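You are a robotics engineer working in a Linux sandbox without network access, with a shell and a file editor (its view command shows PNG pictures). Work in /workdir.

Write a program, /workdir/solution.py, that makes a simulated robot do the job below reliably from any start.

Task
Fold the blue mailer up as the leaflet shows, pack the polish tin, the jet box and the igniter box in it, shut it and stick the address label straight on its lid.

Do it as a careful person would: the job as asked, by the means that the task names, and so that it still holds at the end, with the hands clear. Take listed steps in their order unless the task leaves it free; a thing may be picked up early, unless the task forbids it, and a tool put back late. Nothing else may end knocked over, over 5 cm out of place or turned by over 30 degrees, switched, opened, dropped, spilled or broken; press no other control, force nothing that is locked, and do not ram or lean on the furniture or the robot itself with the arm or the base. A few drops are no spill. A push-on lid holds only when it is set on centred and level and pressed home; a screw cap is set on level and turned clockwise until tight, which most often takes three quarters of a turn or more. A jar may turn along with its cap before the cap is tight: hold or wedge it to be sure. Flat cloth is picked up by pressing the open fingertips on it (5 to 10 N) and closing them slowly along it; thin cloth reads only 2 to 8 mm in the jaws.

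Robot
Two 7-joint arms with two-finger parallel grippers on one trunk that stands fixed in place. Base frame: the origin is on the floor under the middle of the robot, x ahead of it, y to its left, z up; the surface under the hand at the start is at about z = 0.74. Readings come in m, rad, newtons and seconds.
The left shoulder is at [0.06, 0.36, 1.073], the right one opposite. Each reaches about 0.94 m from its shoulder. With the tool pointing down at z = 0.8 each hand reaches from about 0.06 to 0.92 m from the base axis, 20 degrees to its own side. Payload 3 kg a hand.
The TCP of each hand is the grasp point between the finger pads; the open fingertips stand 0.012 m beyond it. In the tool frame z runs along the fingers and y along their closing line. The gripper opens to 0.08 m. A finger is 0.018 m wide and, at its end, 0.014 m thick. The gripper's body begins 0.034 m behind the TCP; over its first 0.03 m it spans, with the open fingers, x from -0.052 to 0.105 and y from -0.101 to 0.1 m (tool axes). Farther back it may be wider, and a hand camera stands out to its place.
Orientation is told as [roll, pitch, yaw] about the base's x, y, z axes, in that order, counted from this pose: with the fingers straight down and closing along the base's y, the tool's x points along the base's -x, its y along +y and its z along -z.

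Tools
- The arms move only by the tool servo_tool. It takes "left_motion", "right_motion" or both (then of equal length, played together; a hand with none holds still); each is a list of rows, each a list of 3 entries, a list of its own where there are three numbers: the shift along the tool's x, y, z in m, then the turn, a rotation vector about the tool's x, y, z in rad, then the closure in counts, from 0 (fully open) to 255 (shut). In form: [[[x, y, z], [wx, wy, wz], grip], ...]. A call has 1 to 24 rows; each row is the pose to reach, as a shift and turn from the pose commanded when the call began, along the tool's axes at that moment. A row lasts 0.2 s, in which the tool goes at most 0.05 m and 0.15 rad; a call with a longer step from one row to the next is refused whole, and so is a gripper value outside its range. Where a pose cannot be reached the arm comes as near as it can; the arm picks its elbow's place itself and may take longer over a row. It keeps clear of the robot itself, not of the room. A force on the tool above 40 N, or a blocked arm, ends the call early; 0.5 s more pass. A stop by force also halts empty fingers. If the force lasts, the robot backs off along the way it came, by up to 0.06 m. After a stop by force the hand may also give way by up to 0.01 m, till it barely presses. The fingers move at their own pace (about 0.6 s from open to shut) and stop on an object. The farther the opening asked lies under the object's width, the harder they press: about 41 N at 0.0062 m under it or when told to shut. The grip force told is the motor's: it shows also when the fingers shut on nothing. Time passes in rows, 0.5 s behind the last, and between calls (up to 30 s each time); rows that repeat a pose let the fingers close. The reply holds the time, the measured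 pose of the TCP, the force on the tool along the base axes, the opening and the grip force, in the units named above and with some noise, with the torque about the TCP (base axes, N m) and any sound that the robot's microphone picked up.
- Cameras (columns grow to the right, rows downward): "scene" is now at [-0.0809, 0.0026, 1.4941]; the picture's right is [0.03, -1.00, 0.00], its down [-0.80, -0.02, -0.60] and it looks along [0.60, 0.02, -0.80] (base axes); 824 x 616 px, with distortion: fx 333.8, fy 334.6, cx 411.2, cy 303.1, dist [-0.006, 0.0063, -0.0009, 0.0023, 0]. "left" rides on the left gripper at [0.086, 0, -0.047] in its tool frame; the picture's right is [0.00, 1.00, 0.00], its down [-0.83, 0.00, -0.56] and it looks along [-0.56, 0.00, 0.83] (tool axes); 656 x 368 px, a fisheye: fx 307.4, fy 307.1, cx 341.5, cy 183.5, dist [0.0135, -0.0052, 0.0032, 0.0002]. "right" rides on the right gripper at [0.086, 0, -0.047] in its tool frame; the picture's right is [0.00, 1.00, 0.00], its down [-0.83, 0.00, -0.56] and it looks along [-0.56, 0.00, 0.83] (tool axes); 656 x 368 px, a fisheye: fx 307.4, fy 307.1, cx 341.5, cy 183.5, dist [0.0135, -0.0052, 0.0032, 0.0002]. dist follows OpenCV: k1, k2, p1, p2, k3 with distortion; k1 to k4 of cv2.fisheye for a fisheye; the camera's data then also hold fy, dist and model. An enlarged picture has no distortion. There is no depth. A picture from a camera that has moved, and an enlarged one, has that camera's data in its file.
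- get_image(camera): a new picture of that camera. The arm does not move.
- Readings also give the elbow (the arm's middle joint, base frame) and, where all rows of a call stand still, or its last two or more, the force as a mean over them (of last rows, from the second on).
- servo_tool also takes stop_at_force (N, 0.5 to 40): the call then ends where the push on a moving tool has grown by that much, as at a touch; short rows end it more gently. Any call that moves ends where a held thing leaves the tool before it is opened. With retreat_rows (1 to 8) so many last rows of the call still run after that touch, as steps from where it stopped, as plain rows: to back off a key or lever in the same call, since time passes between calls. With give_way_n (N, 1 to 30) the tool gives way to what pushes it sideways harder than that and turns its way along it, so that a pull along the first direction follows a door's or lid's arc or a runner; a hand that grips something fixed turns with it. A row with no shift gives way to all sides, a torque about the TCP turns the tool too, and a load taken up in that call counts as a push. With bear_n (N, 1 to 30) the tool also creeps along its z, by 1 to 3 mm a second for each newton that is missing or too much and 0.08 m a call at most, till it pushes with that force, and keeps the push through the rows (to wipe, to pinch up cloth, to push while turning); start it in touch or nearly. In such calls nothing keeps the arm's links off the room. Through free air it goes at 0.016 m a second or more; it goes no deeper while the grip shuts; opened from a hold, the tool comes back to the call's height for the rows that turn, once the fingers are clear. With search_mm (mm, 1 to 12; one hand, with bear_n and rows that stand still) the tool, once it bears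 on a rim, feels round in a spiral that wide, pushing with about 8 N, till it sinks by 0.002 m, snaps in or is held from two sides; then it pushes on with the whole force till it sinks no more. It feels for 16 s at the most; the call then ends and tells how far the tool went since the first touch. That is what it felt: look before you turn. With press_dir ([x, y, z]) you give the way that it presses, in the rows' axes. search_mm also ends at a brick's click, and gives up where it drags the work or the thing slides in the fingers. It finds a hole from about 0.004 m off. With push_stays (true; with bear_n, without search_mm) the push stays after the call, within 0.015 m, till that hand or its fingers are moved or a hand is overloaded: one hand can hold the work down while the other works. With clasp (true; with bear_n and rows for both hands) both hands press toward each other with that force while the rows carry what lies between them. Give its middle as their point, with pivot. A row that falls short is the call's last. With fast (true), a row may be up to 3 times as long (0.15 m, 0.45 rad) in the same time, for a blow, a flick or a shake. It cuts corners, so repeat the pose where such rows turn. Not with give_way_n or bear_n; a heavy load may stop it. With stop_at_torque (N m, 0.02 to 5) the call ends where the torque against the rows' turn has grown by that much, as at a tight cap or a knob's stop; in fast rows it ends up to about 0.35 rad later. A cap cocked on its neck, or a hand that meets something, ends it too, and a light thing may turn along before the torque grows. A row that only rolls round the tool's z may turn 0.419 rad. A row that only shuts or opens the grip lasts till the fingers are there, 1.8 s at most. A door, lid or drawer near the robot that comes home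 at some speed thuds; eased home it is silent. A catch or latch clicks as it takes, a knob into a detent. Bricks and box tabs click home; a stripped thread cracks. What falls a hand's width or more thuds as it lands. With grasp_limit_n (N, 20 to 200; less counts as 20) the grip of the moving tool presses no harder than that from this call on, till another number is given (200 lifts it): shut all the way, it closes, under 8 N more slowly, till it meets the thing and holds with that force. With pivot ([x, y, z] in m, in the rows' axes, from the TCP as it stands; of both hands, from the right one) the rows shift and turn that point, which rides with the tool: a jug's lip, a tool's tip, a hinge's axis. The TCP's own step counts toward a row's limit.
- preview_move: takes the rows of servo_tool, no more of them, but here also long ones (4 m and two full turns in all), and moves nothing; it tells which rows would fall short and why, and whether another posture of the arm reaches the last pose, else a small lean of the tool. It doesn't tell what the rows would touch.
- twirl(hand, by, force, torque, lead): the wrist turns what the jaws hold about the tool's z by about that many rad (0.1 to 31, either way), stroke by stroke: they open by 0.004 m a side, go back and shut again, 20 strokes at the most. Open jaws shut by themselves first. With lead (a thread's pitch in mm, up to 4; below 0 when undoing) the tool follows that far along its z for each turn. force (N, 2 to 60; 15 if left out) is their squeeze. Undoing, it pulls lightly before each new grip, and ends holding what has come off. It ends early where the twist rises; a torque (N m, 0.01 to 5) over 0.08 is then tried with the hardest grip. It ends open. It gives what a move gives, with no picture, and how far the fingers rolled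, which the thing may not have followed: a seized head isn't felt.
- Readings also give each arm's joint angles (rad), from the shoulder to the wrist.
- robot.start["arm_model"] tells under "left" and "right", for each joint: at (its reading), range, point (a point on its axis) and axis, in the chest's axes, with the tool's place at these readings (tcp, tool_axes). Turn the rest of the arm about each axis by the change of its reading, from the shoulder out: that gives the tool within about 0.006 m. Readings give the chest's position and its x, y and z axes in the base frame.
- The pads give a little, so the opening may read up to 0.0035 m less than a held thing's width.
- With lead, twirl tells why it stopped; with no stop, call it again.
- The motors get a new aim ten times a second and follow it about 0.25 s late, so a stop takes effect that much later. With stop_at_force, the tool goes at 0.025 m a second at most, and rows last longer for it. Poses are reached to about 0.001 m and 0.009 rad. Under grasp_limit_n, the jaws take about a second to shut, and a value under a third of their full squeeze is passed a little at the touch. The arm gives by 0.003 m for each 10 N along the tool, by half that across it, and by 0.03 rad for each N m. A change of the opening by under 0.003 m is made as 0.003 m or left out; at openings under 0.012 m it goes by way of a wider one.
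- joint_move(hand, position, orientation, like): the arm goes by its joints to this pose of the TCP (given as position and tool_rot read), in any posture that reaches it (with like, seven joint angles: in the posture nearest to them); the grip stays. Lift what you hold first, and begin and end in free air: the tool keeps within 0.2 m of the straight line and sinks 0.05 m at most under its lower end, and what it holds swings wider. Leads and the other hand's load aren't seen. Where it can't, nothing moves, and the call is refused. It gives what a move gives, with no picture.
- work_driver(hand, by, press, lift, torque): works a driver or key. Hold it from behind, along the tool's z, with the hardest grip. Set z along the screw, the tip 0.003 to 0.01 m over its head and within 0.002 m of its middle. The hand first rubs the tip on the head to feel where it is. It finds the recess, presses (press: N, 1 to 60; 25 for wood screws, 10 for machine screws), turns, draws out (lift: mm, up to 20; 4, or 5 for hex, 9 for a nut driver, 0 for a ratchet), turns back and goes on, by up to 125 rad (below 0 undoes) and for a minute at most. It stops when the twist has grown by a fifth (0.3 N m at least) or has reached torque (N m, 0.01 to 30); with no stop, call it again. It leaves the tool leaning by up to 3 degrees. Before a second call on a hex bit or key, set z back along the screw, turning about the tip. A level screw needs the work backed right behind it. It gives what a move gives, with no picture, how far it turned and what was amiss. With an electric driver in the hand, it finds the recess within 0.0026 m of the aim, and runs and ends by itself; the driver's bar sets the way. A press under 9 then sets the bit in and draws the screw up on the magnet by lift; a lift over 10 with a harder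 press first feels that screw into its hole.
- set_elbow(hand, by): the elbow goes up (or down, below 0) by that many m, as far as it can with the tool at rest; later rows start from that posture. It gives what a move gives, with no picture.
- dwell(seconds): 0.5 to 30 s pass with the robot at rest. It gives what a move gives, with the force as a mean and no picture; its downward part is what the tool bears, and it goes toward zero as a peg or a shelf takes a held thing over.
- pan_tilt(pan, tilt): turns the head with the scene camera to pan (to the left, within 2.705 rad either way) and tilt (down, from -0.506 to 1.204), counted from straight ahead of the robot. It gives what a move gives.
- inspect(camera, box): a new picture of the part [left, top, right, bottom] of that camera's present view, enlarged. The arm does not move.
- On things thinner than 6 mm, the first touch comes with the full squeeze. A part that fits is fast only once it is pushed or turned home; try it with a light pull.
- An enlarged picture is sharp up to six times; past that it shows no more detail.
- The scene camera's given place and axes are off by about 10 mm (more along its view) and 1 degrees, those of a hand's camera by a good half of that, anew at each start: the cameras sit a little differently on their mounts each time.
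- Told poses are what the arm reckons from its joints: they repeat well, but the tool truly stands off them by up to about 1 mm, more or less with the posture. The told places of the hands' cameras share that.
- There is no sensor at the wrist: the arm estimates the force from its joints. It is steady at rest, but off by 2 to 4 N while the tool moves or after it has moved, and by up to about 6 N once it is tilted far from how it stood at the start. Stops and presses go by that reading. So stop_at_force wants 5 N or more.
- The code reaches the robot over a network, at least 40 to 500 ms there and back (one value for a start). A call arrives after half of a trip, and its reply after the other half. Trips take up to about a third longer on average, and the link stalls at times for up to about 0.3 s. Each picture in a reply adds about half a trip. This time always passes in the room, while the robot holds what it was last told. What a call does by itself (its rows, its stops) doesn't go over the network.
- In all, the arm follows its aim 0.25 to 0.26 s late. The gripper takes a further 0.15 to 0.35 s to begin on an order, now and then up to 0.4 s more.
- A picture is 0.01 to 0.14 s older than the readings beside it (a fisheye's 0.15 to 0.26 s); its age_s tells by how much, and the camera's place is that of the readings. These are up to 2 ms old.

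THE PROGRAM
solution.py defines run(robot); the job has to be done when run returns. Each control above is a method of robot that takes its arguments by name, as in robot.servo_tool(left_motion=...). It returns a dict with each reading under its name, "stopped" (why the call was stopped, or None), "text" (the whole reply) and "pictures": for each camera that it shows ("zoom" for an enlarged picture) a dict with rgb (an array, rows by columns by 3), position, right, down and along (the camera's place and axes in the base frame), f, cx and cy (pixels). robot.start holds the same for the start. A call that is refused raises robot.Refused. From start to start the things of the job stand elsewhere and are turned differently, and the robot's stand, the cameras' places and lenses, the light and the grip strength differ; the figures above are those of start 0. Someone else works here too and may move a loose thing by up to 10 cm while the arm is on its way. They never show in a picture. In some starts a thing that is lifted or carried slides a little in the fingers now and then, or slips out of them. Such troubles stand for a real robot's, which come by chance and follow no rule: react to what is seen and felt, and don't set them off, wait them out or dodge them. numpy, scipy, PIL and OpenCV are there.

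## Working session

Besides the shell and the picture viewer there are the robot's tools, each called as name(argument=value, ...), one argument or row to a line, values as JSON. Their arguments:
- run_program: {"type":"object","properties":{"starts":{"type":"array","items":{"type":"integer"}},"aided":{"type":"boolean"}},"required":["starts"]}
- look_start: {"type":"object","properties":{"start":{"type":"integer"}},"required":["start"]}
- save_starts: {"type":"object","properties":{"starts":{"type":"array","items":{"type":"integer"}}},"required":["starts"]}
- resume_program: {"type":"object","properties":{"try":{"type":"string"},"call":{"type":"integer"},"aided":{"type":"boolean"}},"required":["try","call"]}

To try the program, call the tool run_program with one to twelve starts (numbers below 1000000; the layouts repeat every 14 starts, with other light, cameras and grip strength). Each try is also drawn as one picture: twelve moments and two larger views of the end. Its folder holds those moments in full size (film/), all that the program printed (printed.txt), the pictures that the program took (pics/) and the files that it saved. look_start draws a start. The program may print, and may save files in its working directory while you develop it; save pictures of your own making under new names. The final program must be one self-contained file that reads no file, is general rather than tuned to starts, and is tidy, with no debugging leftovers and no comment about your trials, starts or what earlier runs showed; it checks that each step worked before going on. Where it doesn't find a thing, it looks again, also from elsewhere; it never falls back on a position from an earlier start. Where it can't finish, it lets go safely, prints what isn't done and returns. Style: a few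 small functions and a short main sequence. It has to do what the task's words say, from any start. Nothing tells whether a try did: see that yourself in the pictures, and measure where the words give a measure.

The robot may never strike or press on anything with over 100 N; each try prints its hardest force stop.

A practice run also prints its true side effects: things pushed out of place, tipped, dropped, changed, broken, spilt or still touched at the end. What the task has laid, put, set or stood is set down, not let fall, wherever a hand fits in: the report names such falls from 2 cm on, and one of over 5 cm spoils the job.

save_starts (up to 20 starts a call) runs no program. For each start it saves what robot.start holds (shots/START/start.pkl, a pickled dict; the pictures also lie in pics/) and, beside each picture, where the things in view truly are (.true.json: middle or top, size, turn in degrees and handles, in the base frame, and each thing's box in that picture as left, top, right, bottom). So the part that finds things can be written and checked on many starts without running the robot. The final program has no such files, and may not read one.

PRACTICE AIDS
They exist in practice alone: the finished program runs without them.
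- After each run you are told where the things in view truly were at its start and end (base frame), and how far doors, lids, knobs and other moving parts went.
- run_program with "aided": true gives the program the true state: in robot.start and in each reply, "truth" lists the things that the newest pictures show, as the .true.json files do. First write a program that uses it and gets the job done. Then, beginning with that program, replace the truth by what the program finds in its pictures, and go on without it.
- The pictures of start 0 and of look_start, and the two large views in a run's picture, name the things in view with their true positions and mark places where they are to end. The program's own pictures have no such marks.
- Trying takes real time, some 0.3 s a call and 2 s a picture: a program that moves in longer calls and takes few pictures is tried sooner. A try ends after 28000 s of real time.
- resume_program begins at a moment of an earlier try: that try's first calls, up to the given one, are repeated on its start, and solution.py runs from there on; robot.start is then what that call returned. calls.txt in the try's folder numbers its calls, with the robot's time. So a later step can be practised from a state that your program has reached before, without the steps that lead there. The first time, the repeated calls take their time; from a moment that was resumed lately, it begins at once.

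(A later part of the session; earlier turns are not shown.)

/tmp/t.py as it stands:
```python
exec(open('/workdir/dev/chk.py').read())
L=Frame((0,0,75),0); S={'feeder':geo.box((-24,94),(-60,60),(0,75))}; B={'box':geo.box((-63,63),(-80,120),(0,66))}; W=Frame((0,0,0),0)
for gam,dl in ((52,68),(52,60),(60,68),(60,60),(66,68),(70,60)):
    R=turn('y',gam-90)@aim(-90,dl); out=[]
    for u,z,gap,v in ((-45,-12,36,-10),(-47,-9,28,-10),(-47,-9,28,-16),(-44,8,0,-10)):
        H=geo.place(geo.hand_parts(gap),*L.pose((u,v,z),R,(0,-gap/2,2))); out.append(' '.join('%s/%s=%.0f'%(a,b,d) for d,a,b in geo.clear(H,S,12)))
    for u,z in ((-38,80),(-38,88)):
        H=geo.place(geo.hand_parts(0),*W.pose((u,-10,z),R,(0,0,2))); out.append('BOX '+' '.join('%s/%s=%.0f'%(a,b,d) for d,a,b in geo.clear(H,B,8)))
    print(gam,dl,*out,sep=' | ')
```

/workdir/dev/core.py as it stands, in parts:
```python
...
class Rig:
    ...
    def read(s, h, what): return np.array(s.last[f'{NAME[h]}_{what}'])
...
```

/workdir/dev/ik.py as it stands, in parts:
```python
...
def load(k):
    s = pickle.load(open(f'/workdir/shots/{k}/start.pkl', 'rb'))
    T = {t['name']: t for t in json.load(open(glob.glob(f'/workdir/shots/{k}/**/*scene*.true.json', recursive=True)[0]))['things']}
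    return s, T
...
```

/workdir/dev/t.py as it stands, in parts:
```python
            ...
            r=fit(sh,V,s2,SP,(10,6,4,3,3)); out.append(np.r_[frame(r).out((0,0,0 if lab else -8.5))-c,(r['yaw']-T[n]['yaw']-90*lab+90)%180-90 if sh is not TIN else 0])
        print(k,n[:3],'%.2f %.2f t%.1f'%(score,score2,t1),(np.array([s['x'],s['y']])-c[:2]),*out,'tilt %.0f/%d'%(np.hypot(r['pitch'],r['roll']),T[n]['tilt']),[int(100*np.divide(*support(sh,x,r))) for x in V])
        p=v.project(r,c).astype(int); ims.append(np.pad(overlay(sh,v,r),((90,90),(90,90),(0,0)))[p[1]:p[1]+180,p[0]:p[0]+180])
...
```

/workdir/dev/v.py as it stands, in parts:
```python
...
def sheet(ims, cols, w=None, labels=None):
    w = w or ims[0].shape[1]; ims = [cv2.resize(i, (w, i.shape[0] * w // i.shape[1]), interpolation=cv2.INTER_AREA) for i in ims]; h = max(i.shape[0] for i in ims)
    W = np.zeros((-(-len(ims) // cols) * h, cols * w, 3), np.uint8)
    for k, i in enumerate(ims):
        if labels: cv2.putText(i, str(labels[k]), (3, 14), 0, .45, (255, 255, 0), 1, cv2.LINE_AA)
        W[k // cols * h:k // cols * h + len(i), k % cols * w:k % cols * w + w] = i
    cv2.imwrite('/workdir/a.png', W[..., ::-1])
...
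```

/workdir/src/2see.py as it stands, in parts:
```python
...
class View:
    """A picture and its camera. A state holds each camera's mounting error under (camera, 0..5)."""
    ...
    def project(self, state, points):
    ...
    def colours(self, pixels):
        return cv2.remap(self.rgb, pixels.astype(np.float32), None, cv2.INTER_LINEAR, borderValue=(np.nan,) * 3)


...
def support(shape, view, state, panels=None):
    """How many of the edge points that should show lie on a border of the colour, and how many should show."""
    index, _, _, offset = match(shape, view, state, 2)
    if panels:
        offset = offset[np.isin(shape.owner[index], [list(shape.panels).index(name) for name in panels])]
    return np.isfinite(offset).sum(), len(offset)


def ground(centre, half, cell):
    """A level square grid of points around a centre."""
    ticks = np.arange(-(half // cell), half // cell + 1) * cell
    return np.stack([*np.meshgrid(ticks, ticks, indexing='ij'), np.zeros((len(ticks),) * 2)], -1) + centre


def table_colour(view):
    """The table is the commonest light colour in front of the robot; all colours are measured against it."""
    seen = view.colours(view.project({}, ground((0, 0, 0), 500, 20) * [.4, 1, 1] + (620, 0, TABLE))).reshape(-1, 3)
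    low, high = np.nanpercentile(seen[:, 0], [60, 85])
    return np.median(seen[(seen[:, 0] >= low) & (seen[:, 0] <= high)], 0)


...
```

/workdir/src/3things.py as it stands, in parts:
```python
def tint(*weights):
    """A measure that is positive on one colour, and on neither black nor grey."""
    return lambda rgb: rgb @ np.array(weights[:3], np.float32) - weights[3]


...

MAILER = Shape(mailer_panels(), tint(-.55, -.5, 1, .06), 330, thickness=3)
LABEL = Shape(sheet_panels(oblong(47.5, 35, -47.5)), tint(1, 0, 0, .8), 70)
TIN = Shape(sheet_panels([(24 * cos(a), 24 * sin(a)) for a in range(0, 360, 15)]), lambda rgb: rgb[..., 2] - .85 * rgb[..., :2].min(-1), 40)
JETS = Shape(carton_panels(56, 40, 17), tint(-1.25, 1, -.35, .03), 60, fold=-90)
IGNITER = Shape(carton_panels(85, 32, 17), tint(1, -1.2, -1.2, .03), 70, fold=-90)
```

View /workdir/a.png

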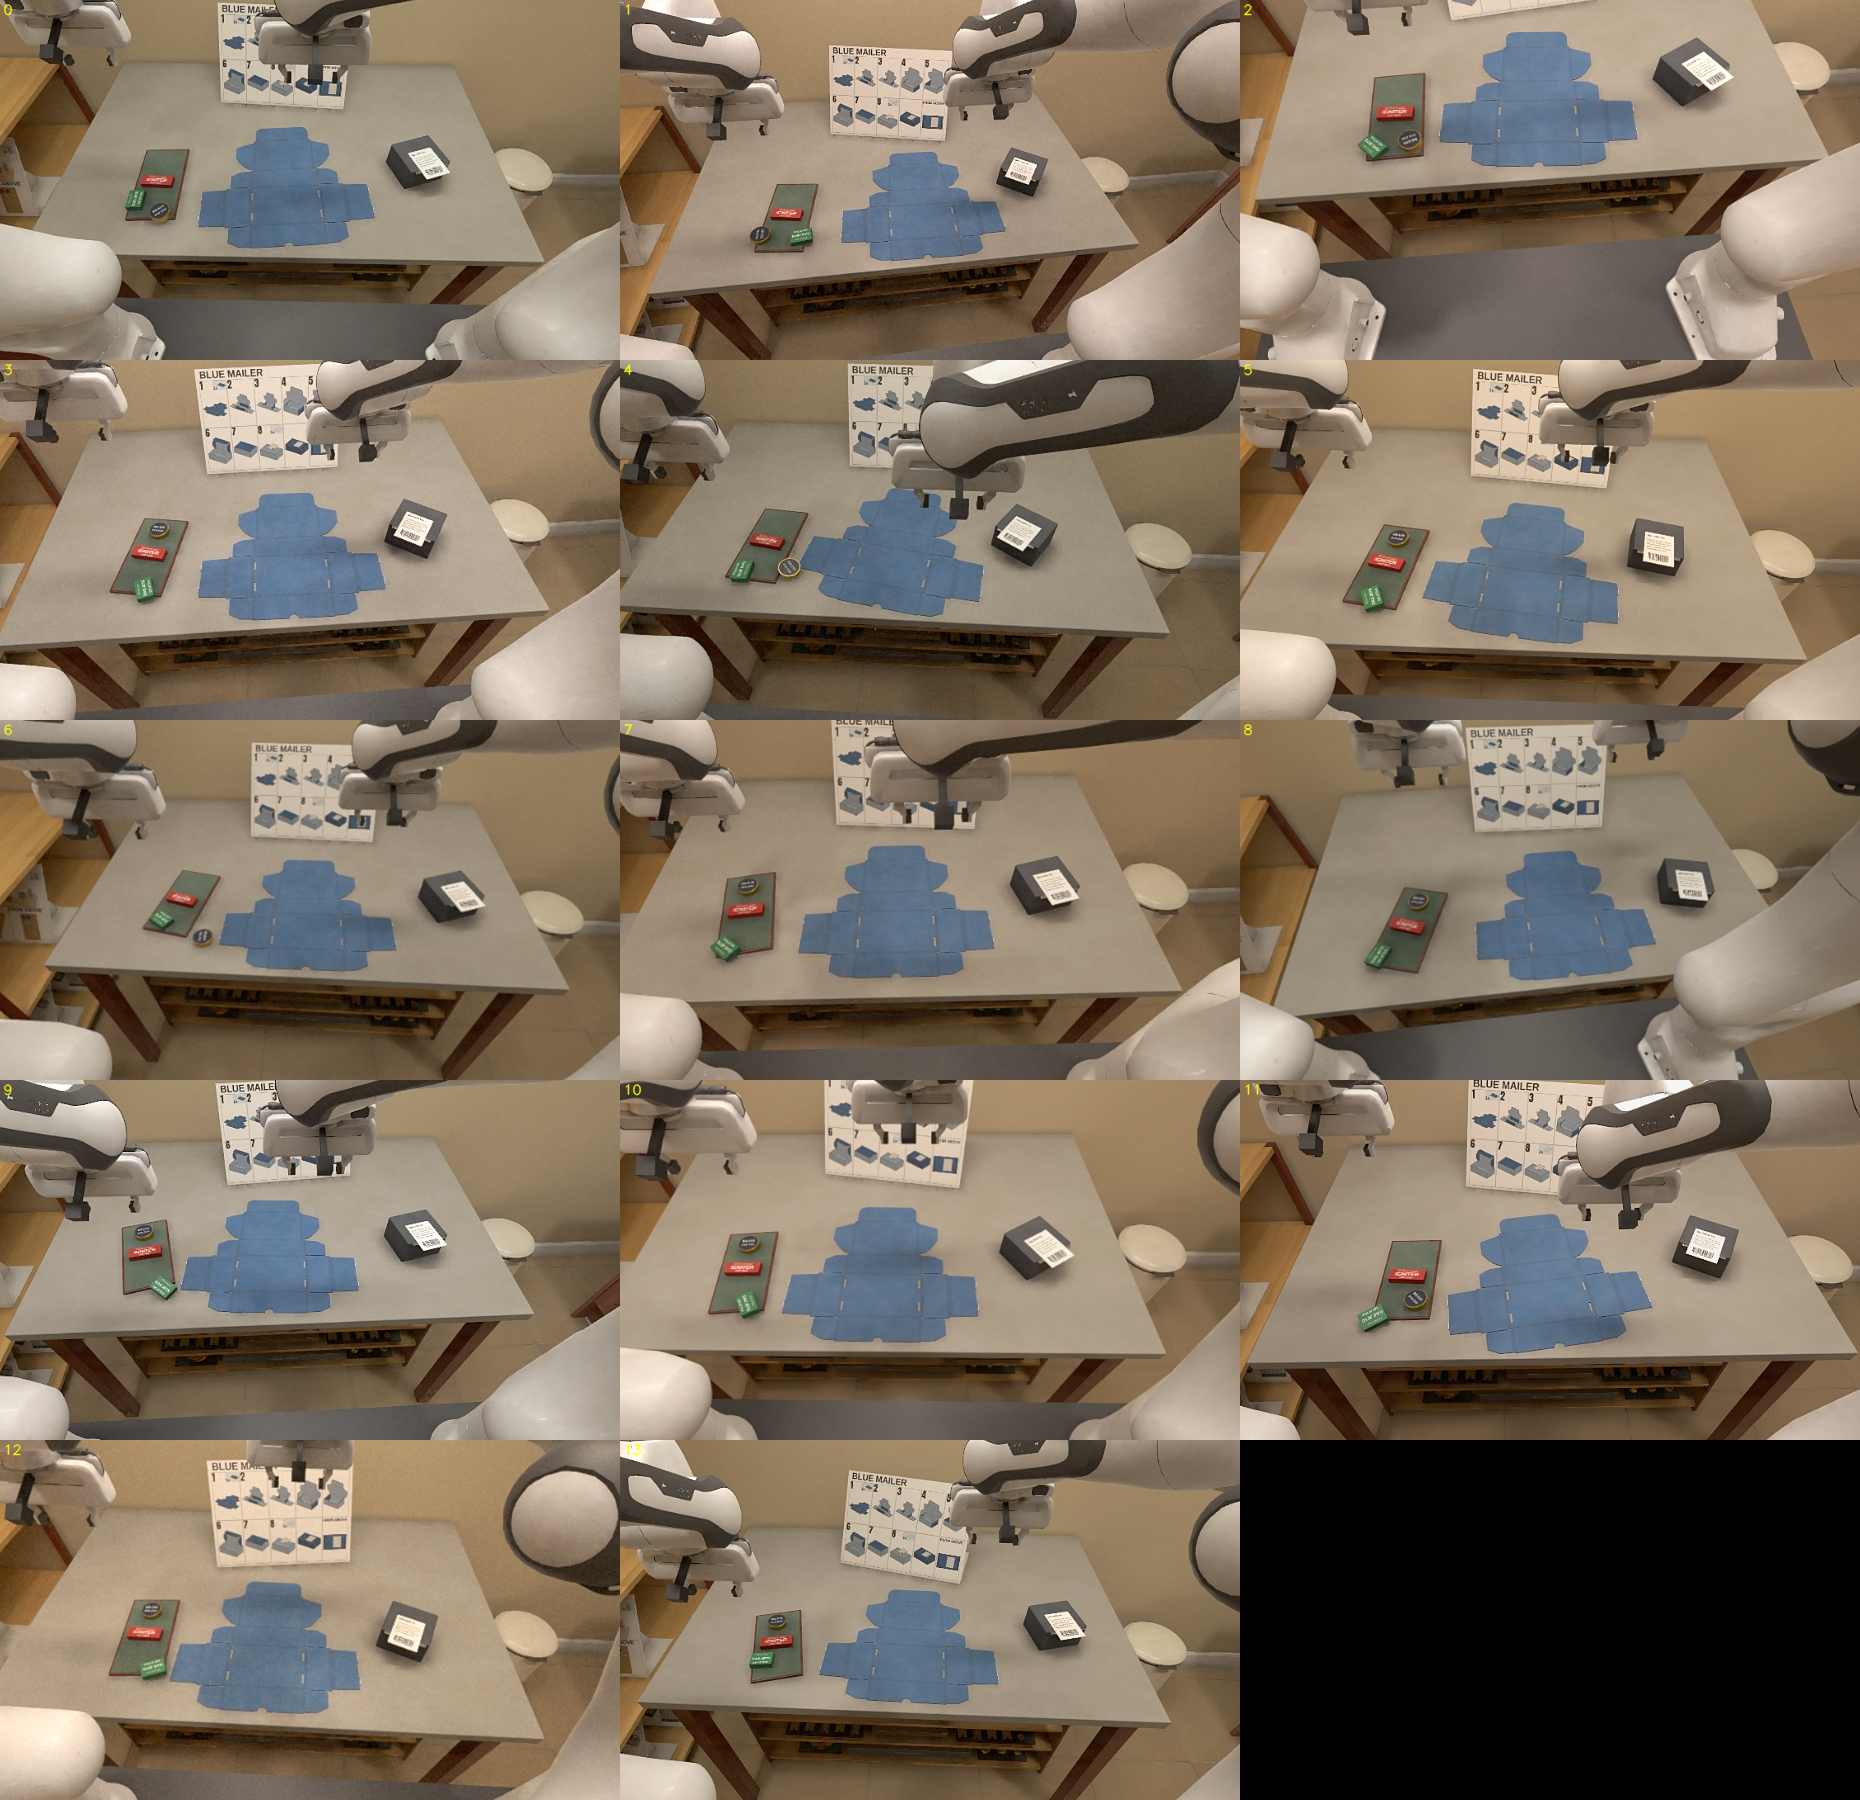

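```bash
cd /workdir && python3 - <<'E'
s=open('src/3things.py').read()
s=s.replace('''def tint(*weights):
    """A measure that is positive on one colour, and on neither black nor grey."""
    return lambda rgb: rgb @ np.array(weights[:3], np.float32) - weights[3]
''','''def tint(*rules):
    """A measure that is positive where, for each rule, the weighted red, green and blue pass its last number."""
    rules = np.array(rules, np.float32)
    return lambda rgb: (rgb @ rules[:, :3].T - rules[:, 3]).min(-1)
''')
s=s.replace('tint(-.55, -.5, 1, .06)','tint((-.55, -.5, 1, .06))').replace('tint(1, 0, 0, .8)','tint((1, 0, 0, .8))')
s=s.replace('tint(-1.25, 1, -.35, .03)','tint((-1, .73, 0, .01), (0, 1, -1, 0))').replace('tint(1, -1.2, -1.2, .03)','tint((1, -.95, -.95, .03))')
open('src/3things.py','w').write(s)
s=open('dev/t.py').read()
s=s.replace("int(100*np.divide(*support(sh,x,r)))","'%d/%d'%support(sh,x,r)")
open('dev/t.py','w').write(s)
E
ls /tmp/S.pkl && time python3 dev/t.py
```

```text
/tmp/S.pkl
11 pol 0.75 0.94 t0.0 [5. 3.] [ 2.2  0.2 -1.3  0. ] [ 6.4  3.5 -6.6  0. ] [ 1.6  0.6 -0.3  0. ] tilt 2/0 ['96/96', '85/96']
11 jet 0.70 0.57 t0.1 [4. 4.] [ 0.9  0.5  0.1 -0.2] [0.7 1.7 1.9 1.9] [-0.7  0.8  3.   1.9] tilt 9/17 ['126/213', '174/212']
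11 ign 0.70 0.51 t0.1 [4.  2.5] [ 2.1  1.  -0.6 -1. ] [ 7.2  3.7 -5.3 -0.6] [ 1.8  1.2  0.2 -0.6] tilt 2/0 ['227/234', '196/218']
11 add 0.66 0.58 t0.1 [1. 1.] [ 11.7 -15.3  -6.2 -89.1] [  8.2 -12.3  -0.   89.7] [  6.3 -15.1   0.2  89.2] tilt 2/0 ['77/166', '37/166']
4 pol 0.68 0.77 t0.0 [ 0.5 -0.5] [ 0.3  0.4 -0.4  0. ] [ 2.   0.5 -2.5  0. ] [ 0.1  0.4 -0.4  0. ] tilt 6/13 ['76/96', '96/96']
4 jet 0.71 0.60 t0.1 [5.5 1. ] [ 2.3 -1.  -1.1  0.2] [ 2.4  1.9 -0.5  2.3] [ 1.2 -0.1  1.3 -0.5] tilt 3/0 ['173/195', '181/185']
4 ign 0.69 0.66 t0.1 [3. 1.] [ 1.6 -0.6 -0.6 -0.6] [ 6.   3.8 -4.8 -0.6] [ 1.1 -0.3  0.5  0.1] tilt 1/0 ['228/234', '198/218']
4 add 0.62 0.54 t0.1 [ 2.5 -1. ] [0.6 0.3 1.5 0.8] [-1.3  0.2  2.3  0.4] [-0.3 -0.2  1.3  0.4] tilt 1/0 ['95/166', '161/166']
6 pol 0.53 0.72 t0.0 [-3.5 -1. ] [ 1.9 -1.3 -2.2  0. ] [-2.1  1.1  4.9  0. ] [ 1.2 -0.8 -1.   0. ] tilt 2/0 ['96/96', '56/96']
6 jet 0.70 0.47 t0.1 [3.5 0. ] [ 0.9 -1.3  1.2  0. ] [ 4.1  1.7 -2.4 -1.1] [ 0.6 -1.1  1.5 -0.1] tilt 2/0 ['192/204', '178/186']
6 ign 0.57 0.00 t0.1 [-280.5 -141.5] [-321.  -182.    -2.5  -75. ] [-324.1 -184.5   -1.8  -75.2] [-324.1 -184.5   -1.8  -75.2] tilt 5/0 ['0/0', '50/220']
6 add 0.52 0.66 t0.1 [17.5  8. ] [-0.3  0.1  1.3 -0.2] [-5.9  2.   6.3  0.1] [-1.5 -0.4  2.   0. ] tilt 1/0 ['148/166', '141/166']
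8 pol 0.69 0.95 t0.0 [3.5 3. ] [ 1.   0.1 -1.8  0. ] [ 6.   3.6 -6.1  0. ] [-0.4  0.9  0.8  0. ] tilt 3/0 ['96/96', '76/96']
8 jet 0.76 0.47 t0.1 [7.5 2.5] [ 1.2 -0.2 -1.  -0.9] [ 7.2  5.  -7.5 -1.1] [1.1 0.3 2.5 0.1] tilt 2/0 ['196/213', '180/186']
8 ign 0.61 0.69 t0.1 [4.  2.5] [ 0.7 -0.  -0.8 -0.7] [ 6.4  3.5 -6.5 -0.6] [ 0.6  0.1 -0.3 -0.2] tilt 5/0 ['223/233', '190/219']
8 add 0.60 0.55 t0.1 [ 2.5 -1. ] [-0.1  0.8  1.5 -0. ] [-3.3  2.7  4.2  0.1] [-1.4  1.   1.8 -0. ] tilt 1/0 ['133/166', '161/166']
0 0.46 [ 8. 37.] 0.46 [18. 14.] 0.62 [20. 14.] 0.60 [22. 17.] 0.54 [46. 11.]
1 0.74 [-6. 14.] 0.38 [-6.  8.] 0.86 [-4. 14.] 0.55 [-7. 12.] 0.68 [-8. 18.]
2 0.53 [ 4. -2.] 0.55 [10. -3.] 0.85 [10. -6.] 0.63 [ 8. -4.] 0.58 [32.  4.]
3 0.70 [ 2. 12.] 0.44 [-4. 12.] 0.72 [2. 9.] 0.56 [-2. 11.] 0.55 [ 2. 16.]
4 0.47 [-9. -4.] 0.46 [ 0. 14.] 0.59 [-0. 19.] 0.56 [-252.  140.] 0.58 [ 20. -16.]
5 0.81 [-14.  16.] 0.45 [-6. 14.] 0.65 [-2. 17.] 0.59 [-7. 13.] 0.92 [-20.  21.]
6 0.49 [-12. -12.] 0.37 [-246.  224.] 0.75 [ -2. -16.] 0.53 [-288. -186.] 0.56 [ 20. -22.]
7 0.51 [-6.  7.] 0.44 [ 0. 13.] 0.85 [ 2. 10.] 0.65 [ 0. 11.] 0.53 [24.  9.]
8 0.67 [8. 8.] 0.44 [18.  9.] 0.86 [22.  8.] 0.61 [324. 348.] 0.51 [7. 8.]
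9 0.45 [ 12. -13.] 0.39 [44. 24.] 0.60 [34. 24.] 0.58 [40. 24.] 0.51 [41.  2.]
10 0.85 [-22.  -0.] 0.37 [-20.  -2.] 0.70 [-13.   2.] 0.52 [-20.  -2.] 0.55 [-9. 18.]
11 0.87 [-20.   6.] 0.53 [-19.   2.] 0.83 [-16.  -0.] 0.64 [194. 312.] 0.94 [-23.  24.]
12 0.49 [-26.  -4.] 0.38 [-8. 26.] 0.76 [-8. 23.] 0.50 [-8. 25.] 0.55 [-36.   8.]
13 0.75 [-14.   3.] 0.38 [-408.  128.] 0.71 [-3. -2.] 0.59 [-7. -1.] 0.64 [-26.  10.]
real	0m12.508s
user	0m12.333s
sys	0m0.259s
```

```bash
cd /workdir && cat > dev/t2.py <<'E'
exec(open('/workdir/dev/v.py').read())
np.set_printoptions(precision=2, suppress=True, linewidth=200)
ims=[]
for k in range(14):
    st=pickle.load(open(f'/workdir/shots/{k}/start.pkl','rb'))
    v=View(st['pictures']['scene'],'scene'); v=View(v.picture,'scene',table_colour(v))
    P=ground((600,0,760),800,3)[120:-100]; c=v.colours(v.project({},P)); im=np.nan_to_num(c*150).clip(0,255).astype(np.uint8)
    for sh,col in ((IGNITER,(255,0,0)),(JETS,(0,255,0)),(TIN,(0,0,255)),(LABEL,(255,255,0))):
        if sh is TIN or sh is LABEL: continue
        im[sh.tint(c)>0]=col
    im[(TIN.tint(c)>0)&(c.max(-1)<.5)]=(0,0,255)
    ims.append(np.ascontiguousarray(im[::-1,::-1]))
sheet(ims,3,600,list(range(14)))
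E
python3 dev/t2.py
```

```text
(no output)
```

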